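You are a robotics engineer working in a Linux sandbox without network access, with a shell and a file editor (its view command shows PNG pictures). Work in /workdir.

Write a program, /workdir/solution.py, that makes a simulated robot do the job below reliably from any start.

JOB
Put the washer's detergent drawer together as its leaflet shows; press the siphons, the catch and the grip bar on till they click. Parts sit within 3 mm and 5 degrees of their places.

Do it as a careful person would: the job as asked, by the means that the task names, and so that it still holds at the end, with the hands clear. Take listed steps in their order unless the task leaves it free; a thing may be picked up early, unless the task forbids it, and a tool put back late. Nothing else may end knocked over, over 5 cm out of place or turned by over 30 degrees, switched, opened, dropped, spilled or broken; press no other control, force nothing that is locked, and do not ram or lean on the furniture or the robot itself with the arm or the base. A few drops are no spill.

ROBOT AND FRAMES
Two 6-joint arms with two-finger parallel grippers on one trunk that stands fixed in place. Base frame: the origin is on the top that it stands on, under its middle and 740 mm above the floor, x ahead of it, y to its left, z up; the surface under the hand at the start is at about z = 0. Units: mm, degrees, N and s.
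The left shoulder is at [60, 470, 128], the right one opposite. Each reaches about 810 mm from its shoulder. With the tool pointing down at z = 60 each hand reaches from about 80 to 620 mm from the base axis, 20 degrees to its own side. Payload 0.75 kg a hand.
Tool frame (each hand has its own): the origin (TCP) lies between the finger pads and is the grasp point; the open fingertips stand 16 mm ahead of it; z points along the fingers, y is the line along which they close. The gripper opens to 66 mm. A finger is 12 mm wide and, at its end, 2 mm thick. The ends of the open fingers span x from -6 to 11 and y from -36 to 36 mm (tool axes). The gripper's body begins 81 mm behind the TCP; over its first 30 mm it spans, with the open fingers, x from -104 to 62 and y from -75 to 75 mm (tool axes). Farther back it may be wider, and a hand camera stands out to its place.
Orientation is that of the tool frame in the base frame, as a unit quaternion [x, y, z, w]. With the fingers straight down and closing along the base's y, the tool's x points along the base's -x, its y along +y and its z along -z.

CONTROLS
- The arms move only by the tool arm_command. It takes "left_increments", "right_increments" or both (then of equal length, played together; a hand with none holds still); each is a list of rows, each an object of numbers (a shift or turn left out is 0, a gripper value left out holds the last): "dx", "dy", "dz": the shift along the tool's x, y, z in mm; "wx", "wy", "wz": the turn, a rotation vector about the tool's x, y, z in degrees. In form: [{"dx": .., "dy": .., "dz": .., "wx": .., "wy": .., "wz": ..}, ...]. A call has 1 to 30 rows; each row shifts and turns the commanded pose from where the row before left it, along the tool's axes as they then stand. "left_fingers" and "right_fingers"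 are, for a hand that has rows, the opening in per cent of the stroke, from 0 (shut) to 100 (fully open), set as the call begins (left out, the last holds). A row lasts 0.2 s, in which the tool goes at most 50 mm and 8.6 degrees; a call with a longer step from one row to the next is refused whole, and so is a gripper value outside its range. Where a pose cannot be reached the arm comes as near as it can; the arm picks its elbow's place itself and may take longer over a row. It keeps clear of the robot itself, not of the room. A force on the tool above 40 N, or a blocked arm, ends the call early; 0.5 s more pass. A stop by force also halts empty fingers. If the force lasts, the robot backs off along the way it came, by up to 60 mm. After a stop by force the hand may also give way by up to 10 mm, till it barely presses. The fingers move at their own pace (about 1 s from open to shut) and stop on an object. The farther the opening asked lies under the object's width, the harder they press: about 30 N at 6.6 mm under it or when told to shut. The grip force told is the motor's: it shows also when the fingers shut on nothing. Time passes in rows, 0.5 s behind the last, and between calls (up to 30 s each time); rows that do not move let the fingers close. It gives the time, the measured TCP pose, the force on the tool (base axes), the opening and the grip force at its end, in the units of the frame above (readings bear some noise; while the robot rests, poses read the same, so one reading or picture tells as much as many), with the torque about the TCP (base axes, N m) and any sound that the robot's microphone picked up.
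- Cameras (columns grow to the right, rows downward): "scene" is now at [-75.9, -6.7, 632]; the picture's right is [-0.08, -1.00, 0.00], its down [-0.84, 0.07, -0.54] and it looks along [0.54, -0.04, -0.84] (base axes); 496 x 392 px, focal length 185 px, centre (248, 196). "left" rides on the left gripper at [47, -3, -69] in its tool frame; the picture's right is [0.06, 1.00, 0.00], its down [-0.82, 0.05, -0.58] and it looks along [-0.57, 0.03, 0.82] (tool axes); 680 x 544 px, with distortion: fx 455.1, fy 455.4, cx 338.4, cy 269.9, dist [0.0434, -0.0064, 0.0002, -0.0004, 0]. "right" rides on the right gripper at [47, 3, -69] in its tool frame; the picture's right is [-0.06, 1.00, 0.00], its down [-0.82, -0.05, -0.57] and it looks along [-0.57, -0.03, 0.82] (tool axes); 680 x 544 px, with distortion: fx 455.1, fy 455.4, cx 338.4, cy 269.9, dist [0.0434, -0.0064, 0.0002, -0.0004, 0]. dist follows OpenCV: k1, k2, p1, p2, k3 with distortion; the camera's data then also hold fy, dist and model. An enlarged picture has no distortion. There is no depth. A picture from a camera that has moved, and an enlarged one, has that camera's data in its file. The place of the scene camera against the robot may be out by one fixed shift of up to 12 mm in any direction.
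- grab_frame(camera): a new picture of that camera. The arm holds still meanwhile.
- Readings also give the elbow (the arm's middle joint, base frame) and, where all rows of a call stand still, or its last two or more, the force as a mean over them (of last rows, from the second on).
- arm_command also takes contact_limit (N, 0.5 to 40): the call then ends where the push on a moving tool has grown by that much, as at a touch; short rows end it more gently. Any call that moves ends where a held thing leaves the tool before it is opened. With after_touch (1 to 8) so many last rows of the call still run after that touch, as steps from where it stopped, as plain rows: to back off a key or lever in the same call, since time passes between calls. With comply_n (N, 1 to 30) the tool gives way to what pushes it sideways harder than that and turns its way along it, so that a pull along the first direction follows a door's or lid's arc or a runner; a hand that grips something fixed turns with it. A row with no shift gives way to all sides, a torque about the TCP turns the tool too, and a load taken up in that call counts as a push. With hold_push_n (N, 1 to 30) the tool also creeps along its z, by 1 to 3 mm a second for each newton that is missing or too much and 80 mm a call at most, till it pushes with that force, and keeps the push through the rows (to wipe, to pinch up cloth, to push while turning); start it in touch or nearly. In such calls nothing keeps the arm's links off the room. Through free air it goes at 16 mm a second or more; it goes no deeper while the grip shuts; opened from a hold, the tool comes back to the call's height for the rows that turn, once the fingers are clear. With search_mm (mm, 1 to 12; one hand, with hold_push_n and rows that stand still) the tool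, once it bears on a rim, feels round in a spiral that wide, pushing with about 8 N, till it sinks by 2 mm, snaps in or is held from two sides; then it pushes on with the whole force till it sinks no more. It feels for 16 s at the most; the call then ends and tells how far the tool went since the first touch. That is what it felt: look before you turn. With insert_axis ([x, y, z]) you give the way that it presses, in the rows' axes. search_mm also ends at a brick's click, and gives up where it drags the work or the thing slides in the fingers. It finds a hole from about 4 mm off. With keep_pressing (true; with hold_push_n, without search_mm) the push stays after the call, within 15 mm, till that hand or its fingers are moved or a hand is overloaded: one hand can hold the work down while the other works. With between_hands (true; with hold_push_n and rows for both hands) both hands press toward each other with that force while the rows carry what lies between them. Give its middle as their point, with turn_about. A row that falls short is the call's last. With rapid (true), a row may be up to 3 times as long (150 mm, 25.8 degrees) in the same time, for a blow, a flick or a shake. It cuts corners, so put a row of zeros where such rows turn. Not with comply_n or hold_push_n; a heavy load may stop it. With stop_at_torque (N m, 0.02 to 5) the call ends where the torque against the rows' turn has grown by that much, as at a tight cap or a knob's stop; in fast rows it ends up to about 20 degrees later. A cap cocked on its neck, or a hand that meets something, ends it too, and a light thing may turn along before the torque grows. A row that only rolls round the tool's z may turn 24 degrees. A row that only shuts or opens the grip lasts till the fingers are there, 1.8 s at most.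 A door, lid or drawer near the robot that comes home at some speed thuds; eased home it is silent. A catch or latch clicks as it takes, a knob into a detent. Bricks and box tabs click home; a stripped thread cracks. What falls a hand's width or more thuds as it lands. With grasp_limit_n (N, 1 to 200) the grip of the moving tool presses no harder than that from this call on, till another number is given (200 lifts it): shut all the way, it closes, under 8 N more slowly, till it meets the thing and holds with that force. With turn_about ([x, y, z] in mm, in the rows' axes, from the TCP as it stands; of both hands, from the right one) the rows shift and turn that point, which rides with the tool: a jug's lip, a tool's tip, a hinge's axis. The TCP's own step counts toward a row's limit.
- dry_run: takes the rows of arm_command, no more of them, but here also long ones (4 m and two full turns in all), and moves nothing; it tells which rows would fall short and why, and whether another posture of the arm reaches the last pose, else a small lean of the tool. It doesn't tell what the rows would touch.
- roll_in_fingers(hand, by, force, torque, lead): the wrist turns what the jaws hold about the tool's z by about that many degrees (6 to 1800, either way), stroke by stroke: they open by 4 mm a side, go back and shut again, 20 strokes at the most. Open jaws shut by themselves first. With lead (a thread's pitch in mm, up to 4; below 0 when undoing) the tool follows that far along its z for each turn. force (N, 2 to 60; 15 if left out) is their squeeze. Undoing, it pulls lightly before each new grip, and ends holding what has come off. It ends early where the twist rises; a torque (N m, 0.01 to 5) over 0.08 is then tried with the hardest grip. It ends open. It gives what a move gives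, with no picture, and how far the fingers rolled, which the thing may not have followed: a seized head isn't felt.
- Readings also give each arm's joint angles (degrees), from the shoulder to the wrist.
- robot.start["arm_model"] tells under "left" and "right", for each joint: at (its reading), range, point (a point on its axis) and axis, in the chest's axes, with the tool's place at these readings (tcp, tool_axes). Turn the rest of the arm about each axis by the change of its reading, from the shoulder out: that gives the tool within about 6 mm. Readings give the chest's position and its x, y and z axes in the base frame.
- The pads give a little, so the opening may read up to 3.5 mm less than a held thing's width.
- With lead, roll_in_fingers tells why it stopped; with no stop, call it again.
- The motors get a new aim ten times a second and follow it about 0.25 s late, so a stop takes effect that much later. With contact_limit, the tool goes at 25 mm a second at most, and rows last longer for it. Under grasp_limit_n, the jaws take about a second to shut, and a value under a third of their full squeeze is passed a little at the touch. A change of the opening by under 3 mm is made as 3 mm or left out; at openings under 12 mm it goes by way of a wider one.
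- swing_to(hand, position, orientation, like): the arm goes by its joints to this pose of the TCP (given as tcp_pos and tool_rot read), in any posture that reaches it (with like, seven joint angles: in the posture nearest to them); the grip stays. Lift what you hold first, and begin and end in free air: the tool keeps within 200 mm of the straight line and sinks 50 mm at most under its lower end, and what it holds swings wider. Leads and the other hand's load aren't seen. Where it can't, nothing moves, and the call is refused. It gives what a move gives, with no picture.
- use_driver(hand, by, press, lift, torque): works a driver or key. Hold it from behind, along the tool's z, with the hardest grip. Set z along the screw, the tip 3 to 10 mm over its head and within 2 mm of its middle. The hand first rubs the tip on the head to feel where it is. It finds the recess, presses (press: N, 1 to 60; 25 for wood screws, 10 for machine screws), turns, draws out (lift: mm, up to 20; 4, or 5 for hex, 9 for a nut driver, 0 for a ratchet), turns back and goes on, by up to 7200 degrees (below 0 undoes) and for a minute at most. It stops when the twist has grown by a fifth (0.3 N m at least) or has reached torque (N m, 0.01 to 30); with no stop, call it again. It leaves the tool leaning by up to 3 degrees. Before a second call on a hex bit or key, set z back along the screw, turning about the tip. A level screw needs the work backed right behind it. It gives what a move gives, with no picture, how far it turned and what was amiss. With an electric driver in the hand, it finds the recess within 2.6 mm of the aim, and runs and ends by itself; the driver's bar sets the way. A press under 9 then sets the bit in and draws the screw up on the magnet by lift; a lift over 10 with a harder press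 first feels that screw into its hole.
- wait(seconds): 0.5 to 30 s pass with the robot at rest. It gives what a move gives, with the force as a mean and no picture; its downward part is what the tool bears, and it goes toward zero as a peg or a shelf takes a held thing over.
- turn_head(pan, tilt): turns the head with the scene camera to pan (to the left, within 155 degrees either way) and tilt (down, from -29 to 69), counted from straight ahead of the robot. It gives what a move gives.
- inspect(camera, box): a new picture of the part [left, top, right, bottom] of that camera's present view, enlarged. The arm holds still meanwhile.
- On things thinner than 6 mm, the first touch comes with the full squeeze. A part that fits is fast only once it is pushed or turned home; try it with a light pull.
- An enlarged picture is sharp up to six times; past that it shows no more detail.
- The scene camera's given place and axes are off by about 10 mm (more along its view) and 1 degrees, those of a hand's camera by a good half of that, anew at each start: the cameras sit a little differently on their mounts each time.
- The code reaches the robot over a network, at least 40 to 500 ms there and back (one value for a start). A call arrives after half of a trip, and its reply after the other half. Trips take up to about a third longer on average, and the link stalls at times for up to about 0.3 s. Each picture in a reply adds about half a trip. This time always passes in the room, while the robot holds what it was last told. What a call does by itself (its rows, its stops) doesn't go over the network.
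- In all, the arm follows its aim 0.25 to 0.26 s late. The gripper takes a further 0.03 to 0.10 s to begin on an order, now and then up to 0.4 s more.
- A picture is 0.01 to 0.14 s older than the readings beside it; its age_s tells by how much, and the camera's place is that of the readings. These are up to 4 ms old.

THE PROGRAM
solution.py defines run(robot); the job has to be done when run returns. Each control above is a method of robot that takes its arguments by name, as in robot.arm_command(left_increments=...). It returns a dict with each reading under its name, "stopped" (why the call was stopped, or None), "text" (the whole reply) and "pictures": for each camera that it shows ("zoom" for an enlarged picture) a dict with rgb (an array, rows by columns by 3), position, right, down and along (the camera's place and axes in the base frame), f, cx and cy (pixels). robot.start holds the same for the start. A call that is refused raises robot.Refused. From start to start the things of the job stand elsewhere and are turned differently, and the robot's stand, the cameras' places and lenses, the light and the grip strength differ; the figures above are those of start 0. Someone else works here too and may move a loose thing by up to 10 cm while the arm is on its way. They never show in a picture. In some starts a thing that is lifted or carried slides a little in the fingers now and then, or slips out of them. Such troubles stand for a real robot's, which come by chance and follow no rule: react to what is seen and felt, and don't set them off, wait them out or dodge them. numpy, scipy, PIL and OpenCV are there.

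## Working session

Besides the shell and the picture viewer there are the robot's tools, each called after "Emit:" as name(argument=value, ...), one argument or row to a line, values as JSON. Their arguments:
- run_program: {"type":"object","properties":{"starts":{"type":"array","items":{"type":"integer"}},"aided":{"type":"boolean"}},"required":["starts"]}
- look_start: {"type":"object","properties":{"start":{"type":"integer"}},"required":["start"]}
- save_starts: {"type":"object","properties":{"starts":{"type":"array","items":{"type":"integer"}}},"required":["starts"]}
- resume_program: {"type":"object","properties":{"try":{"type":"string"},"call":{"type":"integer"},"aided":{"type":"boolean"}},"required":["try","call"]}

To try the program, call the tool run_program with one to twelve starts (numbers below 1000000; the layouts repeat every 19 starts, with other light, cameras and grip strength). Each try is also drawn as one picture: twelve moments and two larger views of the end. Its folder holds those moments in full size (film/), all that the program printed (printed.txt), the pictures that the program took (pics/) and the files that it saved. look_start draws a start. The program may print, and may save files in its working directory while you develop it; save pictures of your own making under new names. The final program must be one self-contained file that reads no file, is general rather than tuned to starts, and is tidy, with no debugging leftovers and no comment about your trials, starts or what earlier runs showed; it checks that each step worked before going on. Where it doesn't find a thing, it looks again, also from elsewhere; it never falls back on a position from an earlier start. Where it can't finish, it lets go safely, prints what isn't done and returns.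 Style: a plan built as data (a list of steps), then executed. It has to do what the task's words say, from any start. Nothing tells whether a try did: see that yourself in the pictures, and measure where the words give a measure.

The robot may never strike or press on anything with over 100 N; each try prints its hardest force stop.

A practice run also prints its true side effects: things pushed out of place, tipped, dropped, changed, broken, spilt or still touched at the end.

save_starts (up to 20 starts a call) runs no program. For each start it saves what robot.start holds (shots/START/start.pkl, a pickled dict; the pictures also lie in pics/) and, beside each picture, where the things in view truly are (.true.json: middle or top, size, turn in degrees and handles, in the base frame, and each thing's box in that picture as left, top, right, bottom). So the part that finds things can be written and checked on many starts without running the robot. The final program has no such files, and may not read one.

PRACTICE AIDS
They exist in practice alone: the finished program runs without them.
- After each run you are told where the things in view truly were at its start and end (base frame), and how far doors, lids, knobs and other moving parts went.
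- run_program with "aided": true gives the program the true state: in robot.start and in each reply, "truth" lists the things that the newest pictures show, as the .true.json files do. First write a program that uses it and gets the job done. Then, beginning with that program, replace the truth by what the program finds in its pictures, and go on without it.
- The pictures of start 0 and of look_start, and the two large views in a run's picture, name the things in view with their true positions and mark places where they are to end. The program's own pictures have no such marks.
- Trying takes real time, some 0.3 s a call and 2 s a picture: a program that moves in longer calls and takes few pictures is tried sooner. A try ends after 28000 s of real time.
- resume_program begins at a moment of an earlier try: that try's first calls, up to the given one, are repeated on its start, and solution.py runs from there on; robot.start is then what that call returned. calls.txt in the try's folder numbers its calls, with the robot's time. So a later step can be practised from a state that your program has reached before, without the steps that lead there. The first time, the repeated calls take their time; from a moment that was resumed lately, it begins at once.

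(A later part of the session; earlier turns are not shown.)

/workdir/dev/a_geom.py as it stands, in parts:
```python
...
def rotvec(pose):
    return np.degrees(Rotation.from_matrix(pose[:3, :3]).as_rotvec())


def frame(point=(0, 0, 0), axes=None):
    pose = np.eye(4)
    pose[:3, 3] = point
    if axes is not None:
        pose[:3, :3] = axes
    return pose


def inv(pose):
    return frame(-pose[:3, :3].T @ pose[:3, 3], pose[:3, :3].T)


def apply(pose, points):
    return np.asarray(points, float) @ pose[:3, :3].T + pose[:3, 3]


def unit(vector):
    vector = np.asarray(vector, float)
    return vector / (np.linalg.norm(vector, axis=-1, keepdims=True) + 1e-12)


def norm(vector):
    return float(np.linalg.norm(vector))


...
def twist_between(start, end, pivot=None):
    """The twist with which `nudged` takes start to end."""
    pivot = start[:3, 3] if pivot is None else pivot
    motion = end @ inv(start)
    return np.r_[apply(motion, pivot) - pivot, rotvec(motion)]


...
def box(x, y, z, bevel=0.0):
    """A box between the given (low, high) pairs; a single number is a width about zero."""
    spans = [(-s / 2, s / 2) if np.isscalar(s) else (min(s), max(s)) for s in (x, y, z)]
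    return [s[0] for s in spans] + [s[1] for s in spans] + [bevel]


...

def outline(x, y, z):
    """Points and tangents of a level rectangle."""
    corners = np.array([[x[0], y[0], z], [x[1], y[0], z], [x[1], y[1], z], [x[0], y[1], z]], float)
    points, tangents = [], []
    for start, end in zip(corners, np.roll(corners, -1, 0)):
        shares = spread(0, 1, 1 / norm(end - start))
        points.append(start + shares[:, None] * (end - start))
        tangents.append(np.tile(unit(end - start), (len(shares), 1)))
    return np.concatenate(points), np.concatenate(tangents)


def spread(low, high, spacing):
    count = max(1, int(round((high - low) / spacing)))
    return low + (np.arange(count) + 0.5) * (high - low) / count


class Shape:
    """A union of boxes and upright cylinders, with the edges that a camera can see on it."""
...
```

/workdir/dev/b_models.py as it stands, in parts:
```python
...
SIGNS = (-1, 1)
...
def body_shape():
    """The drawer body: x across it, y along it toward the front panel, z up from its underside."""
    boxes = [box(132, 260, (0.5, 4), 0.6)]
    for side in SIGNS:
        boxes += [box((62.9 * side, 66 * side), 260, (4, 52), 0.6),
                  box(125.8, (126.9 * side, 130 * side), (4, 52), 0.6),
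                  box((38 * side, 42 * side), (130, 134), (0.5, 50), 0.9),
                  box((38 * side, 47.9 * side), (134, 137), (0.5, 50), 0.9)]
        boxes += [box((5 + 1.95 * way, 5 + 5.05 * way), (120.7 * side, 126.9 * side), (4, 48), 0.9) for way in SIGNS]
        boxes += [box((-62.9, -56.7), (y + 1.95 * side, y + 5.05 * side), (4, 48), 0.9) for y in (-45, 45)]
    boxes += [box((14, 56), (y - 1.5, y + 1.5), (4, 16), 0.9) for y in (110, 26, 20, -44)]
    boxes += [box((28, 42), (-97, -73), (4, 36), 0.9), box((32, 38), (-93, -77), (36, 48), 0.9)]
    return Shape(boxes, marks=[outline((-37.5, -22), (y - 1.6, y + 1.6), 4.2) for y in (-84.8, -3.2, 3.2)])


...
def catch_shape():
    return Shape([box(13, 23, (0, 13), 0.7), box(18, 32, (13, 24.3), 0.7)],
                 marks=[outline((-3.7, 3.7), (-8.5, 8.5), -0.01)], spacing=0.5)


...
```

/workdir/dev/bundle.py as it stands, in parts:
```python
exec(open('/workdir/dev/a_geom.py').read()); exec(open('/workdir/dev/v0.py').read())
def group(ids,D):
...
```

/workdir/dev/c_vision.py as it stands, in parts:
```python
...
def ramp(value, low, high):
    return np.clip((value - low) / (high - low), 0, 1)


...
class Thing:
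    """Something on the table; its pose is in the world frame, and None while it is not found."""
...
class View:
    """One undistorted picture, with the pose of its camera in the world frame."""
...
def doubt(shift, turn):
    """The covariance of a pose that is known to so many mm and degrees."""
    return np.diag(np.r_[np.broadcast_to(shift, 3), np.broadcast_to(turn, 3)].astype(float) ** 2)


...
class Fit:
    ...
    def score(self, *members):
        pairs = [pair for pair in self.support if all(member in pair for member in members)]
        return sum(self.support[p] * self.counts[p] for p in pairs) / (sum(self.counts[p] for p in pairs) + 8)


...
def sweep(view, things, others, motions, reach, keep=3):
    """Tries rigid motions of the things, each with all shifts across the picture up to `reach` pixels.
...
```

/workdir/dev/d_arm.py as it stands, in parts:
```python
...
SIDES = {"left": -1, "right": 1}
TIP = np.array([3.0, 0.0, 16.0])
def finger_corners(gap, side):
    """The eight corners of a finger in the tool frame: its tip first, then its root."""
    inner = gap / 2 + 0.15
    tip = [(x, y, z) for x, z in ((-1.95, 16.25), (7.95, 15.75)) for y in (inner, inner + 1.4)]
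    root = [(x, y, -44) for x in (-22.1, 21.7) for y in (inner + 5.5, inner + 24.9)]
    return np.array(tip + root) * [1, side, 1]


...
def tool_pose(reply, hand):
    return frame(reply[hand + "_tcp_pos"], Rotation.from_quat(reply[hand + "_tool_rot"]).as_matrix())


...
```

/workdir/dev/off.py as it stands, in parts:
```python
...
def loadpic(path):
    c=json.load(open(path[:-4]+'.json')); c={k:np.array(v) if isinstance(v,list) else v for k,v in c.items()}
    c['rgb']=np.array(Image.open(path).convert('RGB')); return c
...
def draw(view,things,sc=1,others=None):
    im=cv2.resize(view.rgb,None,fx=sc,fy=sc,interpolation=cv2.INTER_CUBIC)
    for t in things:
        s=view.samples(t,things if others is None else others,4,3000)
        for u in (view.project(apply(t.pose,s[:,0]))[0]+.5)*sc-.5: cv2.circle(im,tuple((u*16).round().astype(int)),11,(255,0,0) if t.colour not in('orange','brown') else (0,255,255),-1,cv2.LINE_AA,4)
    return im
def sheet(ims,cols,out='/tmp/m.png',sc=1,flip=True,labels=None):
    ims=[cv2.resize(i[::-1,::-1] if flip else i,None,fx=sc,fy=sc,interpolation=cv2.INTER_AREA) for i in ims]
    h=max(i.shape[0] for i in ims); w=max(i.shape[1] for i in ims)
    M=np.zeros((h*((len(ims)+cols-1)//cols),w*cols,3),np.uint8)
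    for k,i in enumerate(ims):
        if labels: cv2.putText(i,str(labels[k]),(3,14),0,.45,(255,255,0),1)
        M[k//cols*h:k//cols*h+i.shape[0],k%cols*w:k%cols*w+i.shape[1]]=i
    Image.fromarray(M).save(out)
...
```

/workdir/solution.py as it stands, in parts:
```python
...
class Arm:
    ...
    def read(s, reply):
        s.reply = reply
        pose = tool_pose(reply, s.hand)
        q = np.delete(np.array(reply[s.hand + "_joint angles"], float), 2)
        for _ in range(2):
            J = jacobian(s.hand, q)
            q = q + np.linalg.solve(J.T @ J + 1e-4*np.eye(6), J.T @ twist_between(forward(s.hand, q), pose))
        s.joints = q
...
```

```bash
cd /workdir; cat > /tmp/b.py <<'E'
exec(open('/workdir/dev/off.py').read())
L=pickle.load(open('/workdir/runs/015_start0/log.pkl','rb'))
P0=tool_pose(L[0][2],'right')
for tag,row,r in L:
    D=inv(P0)@tool_pose(r,'right')
    print(tag,list(row.values())[0],np.delete(r['right_joint angles'],2),D[:3,3].round(1),rotvec(D),np.round(r['right_mean force'],0))
print(L[3][2]['text'])
E
python3 /tmp/b.py
```

```text
A 0.1 [53.3 19.8 92.1 -0.3 37.8  0.4] [0. 0. 0.] [0. 0. 0.] [0. 1. 3.]
A 0.1 [53.3 19.9 92.1 -0.3 37.8  0.4] [ 0.2 -0.  -0. ] [-0.05  0.1   0.01] [-1. -2.  2.]
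A 0.1 [53.3 19.9 92.2 -0.3 37.8  0.4] [0.4 0.2 0.4] [-0.05  0.1   0.01] [2. 2. 4.]
A 0.1 [53.4 19.9 92.2 -1.1 37.8  1.5] [ 0.8 -0.3  0.6] [0.33 0.1  0.44] [ 1. -0.  2.]
A 0.1 [53.4 19.9 92.2 -1.1 37.8  1.5] [ 1.4 -0.4  0.9] [0.33 0.1  0.44] [-1. -2.  2.]
A 0.1 [53.4 19.9 92.3 -0.4 37.7  1.2] [1.7 1.1 1.2] [-0.02  0.16  0.7 ] [-1.  0.  2.]
A 0.1 [53.4 20.  92.3 -0.4 37.7  1.2] [2.  1.1 1.4] [-0.02  0.16  0.7 ] [-0. -0.  2.]
A 0.1 [53.4 20.  92.3 -0.4 37.7  1.2] [2.  1.  1.5] [0.03 0.31 0.68] [-1. -0.  2.]
A 0.1 [53.4 20.  92.3 -0.3 37.7  1.2] [2.2 0.9 1.7] [0.03 0.31 0.68] [-1. -0.  2.]
A 0.1 [53.4 20.  92.4 -0.3 37.7  1.2] [2.4 0.9 1.8] [0.03 0.31 0.68] [-1. -0.  2.]
A 0.1 [53.4 20.  92.4 -0.5 37.7  1.7] [2.4 0.5 2.2] [0.02 0.25 1.06] [-0. -1.  2.]
A 0.1 [53.4 20.1 92.4 -0.5 37.7  1.9] [2.6 0.4 2.3] [0.06 0.26 1.2 ] [ 0. -0.  1.]
A 0.1 [53.4 20.1 92.4 -0.5 37.6  1.9] [2.8 0.4 2.5] [0.11 0.41 1.19] [ 0. -0.  2.]
A 0.1 [53.4 20.1 92.4 -0.5 37.6  1.9] [2.9 0.5 2.6] [0.11 0.41 1.19] [1. 1. 2.]
A 0.1 [53.4 20.1 92.4 -0.5 37.6  1.9] [3.2 0.5 2.8] [0.11 0.41 1.19] [0. 0. 2.]
A 0.1 [53.4 20.1 92.5 -0.8 37.6  2.5] [3.2 0.1 2.9] [0.15 0.36 1.71] [-0. -1.  1.]
B 2 [53.4 20.1 92.5 -0.8 37.6  4.4] [3.5 0.2 2.9] [0.22 0.41 3.55] [1. 1. 2.]
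B -2 [53.4 20.1 92.5 -0.8 37.6  2.6] [3.7 0.1 3. ] [0.32 0.47 1.56] [-1. -1.  0.]
B 2 [53.4 20.1 92.5 -0.3 37.6  3.8] [3.7 1.  3.3] [-0.02  0.48  3.24] [-1. -2.  0.]
B -2 [53.4 20.1 92.5 -0.6 37.6  2.2] [3.7 0.4 3.4] [0.03 0.46 1.48] [-1.  0.  1.]
B 2 [53.4 20.2 92.5 -0.4 37.6  3.8] [3.9 0.7 3.5] [-0.02  0.48  3.24] [1. 2. 2.]
B -2 [53.4 20.2 92.5 -0.4 37.6  2.3] [4.  0.7 3.7] [-0.03  0.42  1.65] [-1. -1.  1.]
B 2 [53.4 20.2 92.5 -0.5 37.6  4. ] [4.1 0.4 4. ] [0.1  0.51 3.32] [1. 1. 1.]
B -2 [53.4 20.2 92.5 -0.7 37.6  2.6] [4.3 0.1 4.1] [0.16 0.64 1.76] [0. 0. 1.]
B 2 [53.4 20.2 92.5 -0.8 37.6  4.5] [4.3 0.  4.1] [0.27 0.56 3.54] [-1. -2.  0.]
B -2 [53.4 20.2 92.5 -0.9 37.7  3.1] [ 4.6 -0.1  3.8] [0.32 0.69 1.98] [-1. -2.  0.]
B 2 [53.4 20.2 92.5 -0.7 37.7  4. ] [4.4 0.3 3.8] [0.25 0.64 3.06] [-1. -2. -0.]
B -2 [53.4 20.2 92.5 -0.5 37.7  2.2] [4.5 1.  4. ] [0.12 0.62 1.61] [-2. -2.  0.]
C 5 [54.  20.2 92.5 -1.  37.7  3.2] [4.3 4.7 4.2] [0.17 0.52 1.6 ] [ 0. -1.  2.]
C -5 [53.5 20.2 92.5 -0.7 37.6  2.4] [4.4 1.7 4.2] [0.09 0.64 1.51] [0. 1. 2.]
C 5 [53.8 20.3 92.5 -0.9 37.6  3. ] [4.6 3.7 4.5] [0.12 0.62 1.61] [1. 0. 2.]
C -5 [53.6 20.3 92.5 -0.7 37.6  2.5] [4.6 1.9 4.5] [0.09 0.64 1.51] [-1.  0.  2.]
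C 5 [54.  20.3 92.5 -1.  37.6  3.2] [4.8 4.7 4.4] [0.12 0.62 1.61] [1. 1. 1.]
C -5 [53.6 20.3 92.6 -0.7 37.6  2.4] [5.  1.6 4.7] [0.09 0.64 1.51] [0. 1. 1.]
C 5 [54.  20.3 92.6 -1.1 37.6  3.2] [4.9 5.1 4.7] [0.12 0.62 1.61] [-0. -1.  1.]
C -5 [53.7 20.3 92.6 -0.8 37.6  2.6] [4.7 2.3 4.6] [0.05 0.62 1.37] [-2. -2. -0.]
C 5 [54.1 20.3 92.5 -1.1 37.6  3.3] [4.8 5.3 4.7] [0.12 0.62 1.61] [-2. -3.  0.]
C -5 [53.6 20.3 92.5 -0.7 37.6  2.5] [4.5 1.9 4.7] [0.09 0.64 1.51] [-4. -4. -1.]
C 5 [53.9 20.3 92.4 -1.  37.6  3.1] [4.1 4.5 4.5] [0.02 0.57 1.64] [-2. -4. -1.]
C -5 [53.7 20.3 92.4 -0.8 37.6  2.6] [4.1 2.5 4.6] [0.05 0.62 1.37] [-2. -2. -1.]
D 0.1 [53.7 20.3 92.4 -0.8 37.6  2.6] [4.  2.4 4.6] [0.09 0.64 1.51] [-1. -0.  1.]
D 0.1 [53.6 20.3 92.4 -0.8 37.6  2.5] [4.1 2.2 4.7] [0.09 0.64 1.51] [1. 2. 1.]
D 0.1 [53.5 20.3 92.5 -0.6 37.6  2.3] [4.3 1.2 4.8] [0.09 0.64 1.51] [-1.  1.  1.]
D 0.1 [53.5 20.3 92.5 -1.  37.6  2.5] [4.3 0.6 4.6] [0.38 0.51 1.39] [-0. -0.  1.]
D 0.1 [53.5 20.3 92.5 -1.  37.6  2.5] [4.4 0.6 4.6] [0.38 0.51 1.39] [ 0. -1.  0.]
D 0.1 [53.7 20.4 92.5 -2.1 37.6  3.8] [4.3 0.3 4.7] [0.83 0.57 1.69] [1. 1. 0.]
D 0.1 [53.7 20.4 92.5 -2.1 37.6  3.8] [4.5 0.5 4.7] [0.8  0.59 1.59] [ 0. -0.  1.]
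D 0.1 [53.7 20.4 92.5 -2.1 37.6  3.8] [4.5 0.5 4.8] [0.8  0.59 1.59] [ 0. -0.  0.]
D 0.1 [53.7 20.4 92.5 -2.1 37.6  3.8] [4.6 0.6 4.9] [0.8  0.59 1.59] [0. 0. 1.]
D 0.1 [53.8 20.4 92.5 -2.5 37.6  4.1] [4.7 0.  4.9] [1.05 0.59 1.52] [1. 2. 1.]
D 0.1 [53.8 20.4 92.5 -2.5 37.6  4.1] [ 4.9 -0.1  5.2] [1.05 0.59 1.52] [1. 1. 1.]
D 0.1 [53.8 20.4 92.6 -2.5 37.5  4.1] [5.  0.1 5.3] [1.15 0.63 1.49] [1. 1. 1.]
D 0.1 [53.8 20.4 92.6 -2.5 37.5  4.1] [5.2 0.2 5.4] [1.15 0.63 1.49] [1. 0. 0.]
D 0.1 [54.  20.4 92.6 -3.6 37.6  5.4] [ 5.3 -0.4  5.4] [1.64 0.57 1.73] [1. 0. 0.]
D 0.1 [54.  20.4 92.6 -3.6 37.6  5.4] [ 5.3 -0.3  5.3] [1.59 0.67 1.75] [1. 0. 0.]
D 0.1 [54.  20.4 92.6 -3.6 37.6  5.4] [ 5.4 -0.2  5.4] [1.59 0.67 1.75] [ 1. -0. -0.]
E 0.3 [54.  20.4 92.6 -3.6 37.6  5.4] [ 5.4 -0.2  5.4] [1.59 0.67 1.75] [-1. -2. -1.]
E 0.3 [54.  20.4 92.6 -3.6 37.6  5.4] [ 5.3 -0.   5.4] [1.59 0.67 1.75] [-1. -2. -1.]
E 0.3 [54.1 20.4 92.6 -3.7 37.6  5.6] [5.1 0.5 5.4] [1.59 0.67 1.75] [ 0. -1. -1.]
E 0.3 [54.1 20.4 92.5 -3.7 37.6  5.6] [5.2 0.5 5.4] [1.59 0.67 1.75] [ 0. -1. -0.]
E 0.3 [54.2 20.4 92.5 -3.7 37.6  5.6] [5.2 0.7 5.3] [1.59 0.67 1.75] [-1. -2. -1.]
E 0.3 [54.2 20.4 92.5 -3.7 37.6  5.6] [5.  0.7 5.3] [1.59 0.67 1.75] [-1. -3. -1.]
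E 0.3 [54.3 20.4 92.5 -3.8 37.7  5.8] [5.1 1.8 5.3] [1.59 0.67 1.75] [ 0. -1. -0.]
E 0.3 [54.3 20.4 92.5 -3.8 37.7  5.8] [5.2 1.9 5.3] [1.59 0.67 1.75] [ 0. -1. -0.]
E 0.3 [54.4 20.4 92.5 -3.8 37.7  5.9] [5.1 2.5 5.2] [1.59 0.67 1.75] [ 0. -1.  0.]
E 0.3 [54.5 20.4 92.5 -3.9 37.7  6.1] [5.1 3.2 5.2] [1.59 0.67 1.75] [-0. -1. -0.]
E 0.3 [54.5 20.4 92.5 -3.9 37.7  6.1] [5.  3.2 5.2] [1.59 0.67 1.75] [-1. -2. -1.]
E 0.3 [54.5 20.4 92.5 -3.9 37.7  6.1] [5.  3.4 5.4] [1.59 0.67 1.75] [-1. -2. -1.]
E 0.3 [54.6 20.4 92.4 -4.  37.7  6.2] [5.1 4.  5.4] [1.59 0.67 1.75] [ 0. -0.  1.]
E 0.3 [54.6 20.4 92.5 -4.  37.7  6.2] [5.  4.2 5.3] [1.59 0.67 1.75] [ 1. -0.  0.]
E 0.3 [54.6 20.4 92.5 -4.  37.7  6.3] [5.  4.2 5.3] [1.59 0.67 1.75] [ 1. -0.  0.]
E 0.3 [54.6 20.4 92.5 -4.  37.7  6.3] [5.1 4.3 5.3] [1.59 0.67 1.75] [ 1. -0.  0.]
F 8 [54.7 20.4 94.5 -4.3 36.5  6.6] [16.4  4.8 11.4] [1.59 1.48 1.75] [6. 7. 1.]
F -8 [54.7 20.4 92.8 -4.2 37.6  6.6] [7.3 4.6 6.1] [1.68 0.83 1.88] [-5. -6. -3.]
F 8 [54.8 20.4 94.2 -4.3 36.6  6.8] [14.6  5.5 10.5] [1.71 1.27 1.82] [6. 7. 1.]
F -8 [54.8 20.4 92.8 -4.3 37.6  6.7] [7.  5.5 6. ] [1.7  0.75 1.77] [-4. -5. -3.]
F 8 [54.8 20.4 94.2 -4.3 36.5  6.7] [14.3  5.7 10.4] [1.72 1.16 1.66] [4. 7. 1.]
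F -8 [54.8 20.4 92.9 -4.2 37.5  6.4] [7.4 5.3 6.2] [1.69 0.72 1.72] [-4. -7. -2.]
F 8 [54.8 20.4 94.1 -4.2 36.6  6.5] [14.   5.5 10.1] [1.67 1.26 1.67] [5. 6. 1.]
F -8 [54.7 20.4 92.7 -4.2 37.7  6.5] [6.6 5.3 5.6] [1.69 0.72 1.72] [-5. -7. -2.]
F 8 [54.8 20.4 93.9 -4.2 36.8  6.5] [13.3  5.5  9.2] [1.72 1.16 1.66] [5. 7. 1.]
F -8 [54.7 20.3 92.7 -4.2 37.7  6.4] [6.5 5.2 5.3] [1.69 0.72 1.72] [-5. -7. -2.]
F 8 [54.8 20.4 94.1 -4.3 36.8  6.5] [14.5  5.4  9.8] [1.63 1.35 1.68] [5. 6. 1.]
F -8 [54.7 20.3 92.9 -4.2 37.6  6.5] [7.9 5.2 6.2] [1.75 0.9  1.76] [-4. -7. -3.]
time_s: 22.9
left_tcp_pos: [250.7, 401.8, 298.4]
left_tool_rot: [0.0, 1.0, -0.004, -0.003]
left_wrist_force: [4.6, -1.8, 3.2]
left_mean force: [4.67, -2.24, 3.39]
left_moment: [0.06, 0.15, 0.0]
left_finger_gap: 66.0
left_grip_force: 0.1
left_joint angles: [19.1, -27.8, 0.0, 102.9, 0.6, 105.0, 19.2]
left_elbow: [-22.0, 499.0, 420.9]
right_tcp_pos: [381.4, -40.5, 104.3]
right_tool_rot: [-0.427, 0.866, 0.114, 0.234]
right_wrist_force: [-0.2, -1.8, 2.4]
right_mean force: [0.78, -0.49, 2.3]
right_moment: [-0.01, 0.06, -0.01]
right_finger_gap: 66.0
right_grip_force: 0.1
right_joint angles: [53.4, 19.9, 0.0, 92.2, -1.1, 37.8, 1.5]
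right_elbow: [154.2, -342.9, 389.9]
right joints allow a turn about the tool's z of: [170.0, -170.0]
chest position: [0.1, 0.0, 128.2]
chest axes: [[1.0, 0.0, 0.0], [0.0, 1.0, 0.0], [0.0, 0.0, 1.0]]
head pan, tilt: [-4.6, 57.3]
```

```bash
cd /workdir; python3 - <<'E'
import re
p='dev/a_geom.py'; t=open(p).read()
old=t[t.index('def outline(x, y, z):'):t.index('def spread(')]
new='''def line(start, end):
    """Points and tangents of a straight edge."""
    shares = spread(0, 1, 1 / norm(end - start))
    return start + shares[:, None] * (end - start), np.tile(unit(end - start), (len(shares), 1))


def outline(x, y, z):
    """The edges of a level rectangle."""
    corners = np.array([[x[0], y[0], z], [x[1], y[0], z], [x[1], y[1], z], [x[0], y[1], z]], float)
    return [line(start, end) for start, end in zip(corners, np.roll(corners, -1, 0))]


'''
t=t.replace(old,new); open(p,'w').write(t)
p='dev/b_models.py'; t=open(p).read()
t=t.replace("return Shape(boxes, marks=[outline((-37.5, -22), (y - 1.6, y + 1.6), 4.2) for y in (-84.8, -3.2, 3.2)])",
"strokes = [edge for y in (-84.8, -3.2, 3.2) for edge in outline((-37.5, -22), (y - 1.6, y + 1.6), 4.2)]\n    return Shape(boxes, marks=strokes)")
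t=t.replace("marks=[outline((-3.7, 3.7), (-8.5, 8.5), -0.01)]","marks=outline((-3.7, 3.7), (-8.5, 8.5), -0.01)")
open(p,'w').write(t)
E
cat > /tmp/a.py <<'E'
exec(open('/workdir/dev/off.py').read())
L=pickle.load(open('/workdir/dev/loc9.pkl','rb'))
def finger_outline(gap):
    fingers=[finger_corners(gap, side) for side in SIGNS]
    return Shape([box(1, 1, (-300, -299))], marks=[line(c[a], c[b]) for c in fingers for a, b in ((0, 4), (0, 2), (3, 7))], spacing=1)
ims=[]
for s in L:
  for hand in SIDES:
    R=[r for r in L[s] if r[0]==hand][:4]
    ps=[loadpic(r[1]) for r in R]; M=R[0][5]
    m=np.mean([p['rgb'] for p in ps],0); 
    v=View(dict(ps[0],rgb=m.astype(np.uint8)),M,[],np.ones(3)*110/m.mean())
    F=Thing('f',finger_outline(66),None,np.eye(4))
    best=None
    for motion,px in sweep(v,[F],[],[frame(M[:3,2]*d)@frame(M[:3,0]*0) for d in (-6,-3,0,3,6)],45,4):
        dist=norm(TIP-M[:3,3])
        v.pose=inv(frame(M[:3,:2]@px*dist*.8/v.f)@motion)@M
        r=fit([(v,F)],{v:(M,doubt(5,.5))},[],(20,14,10,8,6,4,3,2.5))
        if best is None or r.score(v)>best[0]: best=(r.score(v),v.pose,r.covariance[v])
        v.pose=M
    v.pose=best[1]
    print(s,hand,round(best[0],2),twist_between(M,v.pose),np.sqrt(np.diag(best[2])))
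    ims.append(draw(v,[F]))
sheet(ims[:6],3,sc=.8)
E
python3 /tmp/a.py
```

```text
0 left 0.95 [ 1.07  3.1   0.86  0.22 -0.8  -0.48] [0.16 0.28 0.22 0.13 0.16 0.12]
0 right 0.95 [ 4.33  0.08 -1.86 -0.27 -0.31  0.32] [0.17 0.3  0.22 0.13 0.16 0.12]
1 left 0.95 [ 3.19  3.56 -0.99 -0.02 -0.55 -0.19] [0.16 0.3  0.22 0.13 0.16 0.12]
1 right 0.95 [-3.18 -1.61  5.52  0.26 -0.93  0.52] [0.16 0.26 0.21 0.13 0.16 0.11]
2 left 0.95 [ 5.47  2.67 -3.2  -0.3  -0.84 -0.27] [0.17 0.3  0.23 0.13 0.16 0.12]
2 right 0.95 [ 0.83  1.6   4.6   0.29 -0.37 -0.32] [0.16 0.28 0.22 0.14 0.17 0.12]
3 left 0.95 [-2.73  1.67  0.03 -0.04 -0.49 -0.37] [0.15 0.25 0.21 0.12 0.15 0.1 ]
3 right 0.95 [ 2.11 -2.21  2.23 -0.43 -0.85  0.76] [0.16 0.29 0.22 0.13 0.16 0.12]
4 left 0.95 [ 4.98 -0.58  3.5  -0.14 -0.59 -0.14] [0.17 0.33 0.23 0.15 0.17 0.14]
4 right 0.95 [ 6.51  4.1  -1.28  0.45 -0.22  0.09] [0.17 0.31 0.24 0.14 0.16 0.13]
5 left 0.95 [-4.6  -0.78  5.52  0.55 -0.94 -0.3 ] [0.15 0.24 0.21 0.12 0.15 0.1 ]
5 right 0.95 [ 3.08  2.68 -8.2  -0.35 -0.74 -0.06] [0.16 0.27 0.23 0.12 0.15 0.11]
7 left 0.75 [-8.88 -2.16 -0.48  0.01 -0.66  0.17] [0.22 0.26 0.29 0.15 0.2  0.1 ]
7 right 0.61 [-1.   -0.87 -2.34 -0.05 -0.33  0.27] [0.22 0.4  0.29 0.18 0.2  0.17]
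9 left 0.95 [ 2.56 -7.   -2.75 -0.05 -0.35 -0.29] [0.16 0.29 0.23 0.13 0.15 0.12]
9 right 0.95 [ 5.16  0.24 -4.13 -0.28 -0.14 -0.12] [0.17 0.31 0.23 0.13 0.16 0.12]
10 left 0.95 [-5.68  1.1   5.   -0.32 -0.74  0.12] [0.15 0.24 0.21 0.12 0.15 0.1 ]
10 right 0.71 [-6.46  0.83  4.25  0.21 -0.54 -0.19] [0.23 0.3  0.3  0.17 0.22 0.11]
15 left 0.95 [ 3.45  2.39  0.91  0.14 -0.14 -0.51] [0.17 0.3  0.22 0.14 0.16 0.12]
15 right 0.67 [-2.11 -3.88  4.38  0.11 -0.31 -0.77] [0.22 0.39 0.35 0.2  0.23 0.16]
18 left 0.95 [-5.3   4.6   4.74  0.09 -0.44 -0.28] [0.16 0.25 0.2  0.13 0.16 0.1 ]
18 right 0.95 [-0.39 -7.05 -3.09  0.25 -0.51  0.37] [0.16 0.27 0.21 0.12 0.15 0.11]
```

View /tmp/m.png

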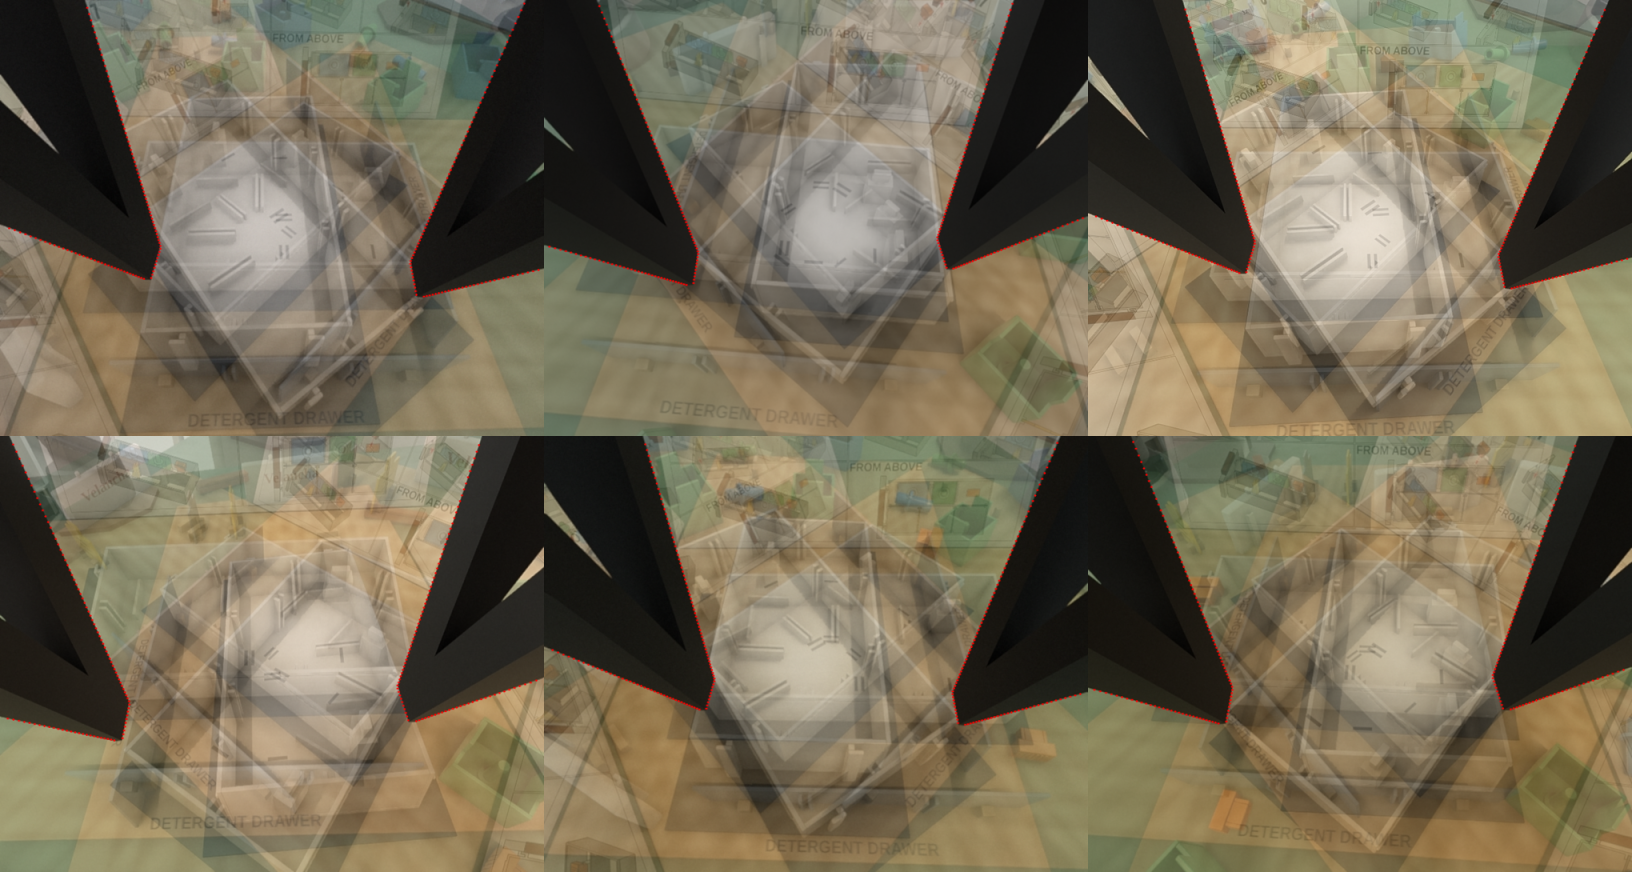

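```bash
cd /workdir; cat >> dev/d_arm.py <<'E'

def finger_outline(gap):
    """The edges of both fingers that stand out in the hand's own camera."""
    fingers = [finger_corners(gap, side) for side in SIGNS]
    edges = [line(corners[a], corners[b]) for corners in fingers for a, b in ((0, 4), (0, 2), (3, 7))]
    return Shape([box(1, 1, (-300, -299))], marks=edges)


def find_mount(pictures, told, gap):
    """The camera's true pose in the tool frame, from the fingers in pictures with different backgrounds."""
    stack = np.array([picture["rgb"] for picture in pictures], np.float32)
    fingers = Thing("fingers", finger_outline(gap), pose=np.eye(4))
    mean = stack.mean(0) * 110 / stack.mean()
    clear = 150 * ramp(stack.max(0).max(2, keepdims=True) / stack.mean(), 0.6, 0.8) * np.ones(3)
    pose, score = told, 0.0
    for rgb, reaches in ((clear, (60, 50, 40, 30, 20, 14, 10)), (mean, (8, 6, 4, 3))):
        view = View(dict(pictures[0], rgb=rgb), pose, [], np.ones(3))
        score = fit([(view, fingers)], {view: (told, doubt(5, 0.5))}, [], reaches).score(view)
        pose = view.pose
    return pose, score

E
cat > /tmp/a.py <<'E'
exec(open('/workdir/dev/off.py').read())
L=pickle.load(open('/workdir/dev/loc9.pkl','rb'))
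for s in L:
  for hand in SIDES:
    R=[r for r in L[s] if r[0]==hand]
    o=[]
    for sl in (slice(0,3),slice(3,6)):
        ps=[loadpic(r[1]) for r in R[sl]]; M=R[0][5]
        T,sc=find_mount(ps,M,66); o.append(T)
        print(s,hand,round(sc,2),twist_between(M,T),end=' | ')
    print(apply(inv(o[0]),TIP)-apply(inv(o[1]),TIP))
E
python3 /tmp/a.py
```

```text
0 left 0.95 [ 1.06  3.1   0.86  0.22 -0.79 -0.49] | 0 left 0.94 [ 1.08  3.17  0.84  0.24 -0.8  -0.46] | [ 0.02  0.01 -0.02]
0 right 0.95 [ 4.32  0.09 -1.87 -0.27 -0.3   0.32] | 0 right 0.95 [ 4.32  0.05 -1.82 -0.28 -0.31  0.31] | [-0.01 -0.01  0.04]
1 left 0.95 [ 3.19  3.55 -0.98 -0.02 -0.55 -0.2 ] | 1 left 0.95 [ 3.19  3.61 -1.03 -0.   -0.54 -0.17] | [ 0.02  0.   -0.04]
1 right 0.95 [-3.19 -1.61  5.5   0.26 -0.92  0.52] | 1 right 0.95 [-3.19 -1.63  5.52  0.25 -0.92  0.51] | [-0.   -0.    0.01]
2 left 0.95 [ 5.46  2.67 -3.21 -0.3  -0.84 -0.27] | 2 left 0.95 [ 5.45  2.74 -3.23 -0.28 -0.83 -0.25] | [ 0.01 -0.   -0.02]
2 right 0.95 [ 0.82  1.61  4.59  0.29 -0.37 -0.32] | 2 right 0.95 [ 0.82  1.56  4.62  0.26 -0.36 -0.33] | [ 0.01 -0.02  0.03]
3 left 0.95 [-2.74  1.66  0.01 -0.05 -0.48 -0.37] | 3 left 0.95 [-2.72  1.69  0.03 -0.03 -0.5  -0.36] | [ 0.   -0.    0.01]
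3 right 0.95 [ 2.11 -2.2   2.24 -0.43 -0.85  0.77] | 3 right 0.95 [ 2.09 -2.27  2.2  -0.45 -0.82  0.73] | [-0.02 -0.   -0.02]
4 left 0.95 [ 4.99 -0.57  3.5  -0.14 -0.6  -0.14] | 4 left 0.93 [ 4.99 -0.55  3.46 -0.14 -0.58 -0.13] | [ 0.01  0.01 -0.04]
4 right 0.95 [ 6.51  4.1  -1.28  0.46 -0.22  0.09] | 4 right 0.95 [ 6.52  4.1  -1.26  0.45 -0.23  0.09] | [ 0.01 -0.    0.01]
5 left 0.95 [-4.61 -0.78  5.52  0.55 -0.94 -0.3 ] | 5 left 0.95 [-4.61 -0.76  5.51  0.56 -0.93 -0.3 ] | [ 0.   -0.01 -0.01]
5 right 0.95 [ 3.08  2.67 -8.2  -0.36 -0.74 -0.06] | 5 right 0.95 [ 3.07  2.64 -8.18 -0.37 -0.74 -0.07] | [-0.   -0.01  0.02]
7 left 0.95 [-9.7  -3.28  4.05  0.21 -1.06 -0.11] | 7 left 0.95 [-9.69 -3.22  4.03  0.24 -1.06 -0.09] | [ 0.01  0.02 -0.02]
7 right 0.94 [-6.06 -4.14 10.39  0.23 -0.53  0.73] | 7 right 0.94 [-6.06 -4.13 10.39  0.23 -0.52  0.74] | [-0. -0.  0.]
9 left 0.95 [ 2.55 -7.01 -2.76 -0.06 -0.35 -0.3 ] | 9 left 0.95 [ 2.57 -6.99 -2.73 -0.05 -0.36 -0.29] | [-0.   -0.01  0.02]
9 right 0.95 [ 5.15  0.26 -4.14 -0.28 -0.13 -0.12] | 9 right 0.95 [ 5.16  0.19 -4.1  -0.31 -0.14 -0.14] | [ 0.   -0.01  0.02]
10 left 0.95 [-5.68  1.11  5.01 -0.31 -0.74  0.12] | 10 left 0.94 [-5.69  1.12  4.98 -0.32 -0.73  0.13] | [ 0.01  0.   -0.02]
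10 right 0.94 [-7.49  2.19  7.89  0.26 -0.64  0.19] | 10 right 0.94 [-7.5   2.19  7.89  0.27 -0.64  0.19] | [-0. -0.  0.]
15 left 0.95 [ 3.45  2.36  0.9   0.13 -0.13 -0.52] | 15 left 0.95 [ 3.49  2.49  0.93  0.17 -0.17 -0.47] | [0.02 0.01 0.01]
15 right 0.93 [-4.22 -0.2  12.51  0.17 -0.86  0.37] | 15 right 0.93 [-4.24 -0.19 12.5   0.18 -0.84  0.38] | [-0.   -0.01 -0.  ]
18 left 0.95 [-5.31  4.58  4.73  0.08 -0.43 -0.28] | 18 left 0.95 [-5.29  4.62  4.72  0.09 -0.45 -0.27] | [ 0.01  0.02 -0.01]
18 right 0.95 [-0.4  -7.02 -3.11  0.26 -0.5   0.37] | 18 right 0.95 [-0.4  -7.09 -3.04  0.21 -0.51  0.36] | [ 0.02 -0.02  0.06]
```

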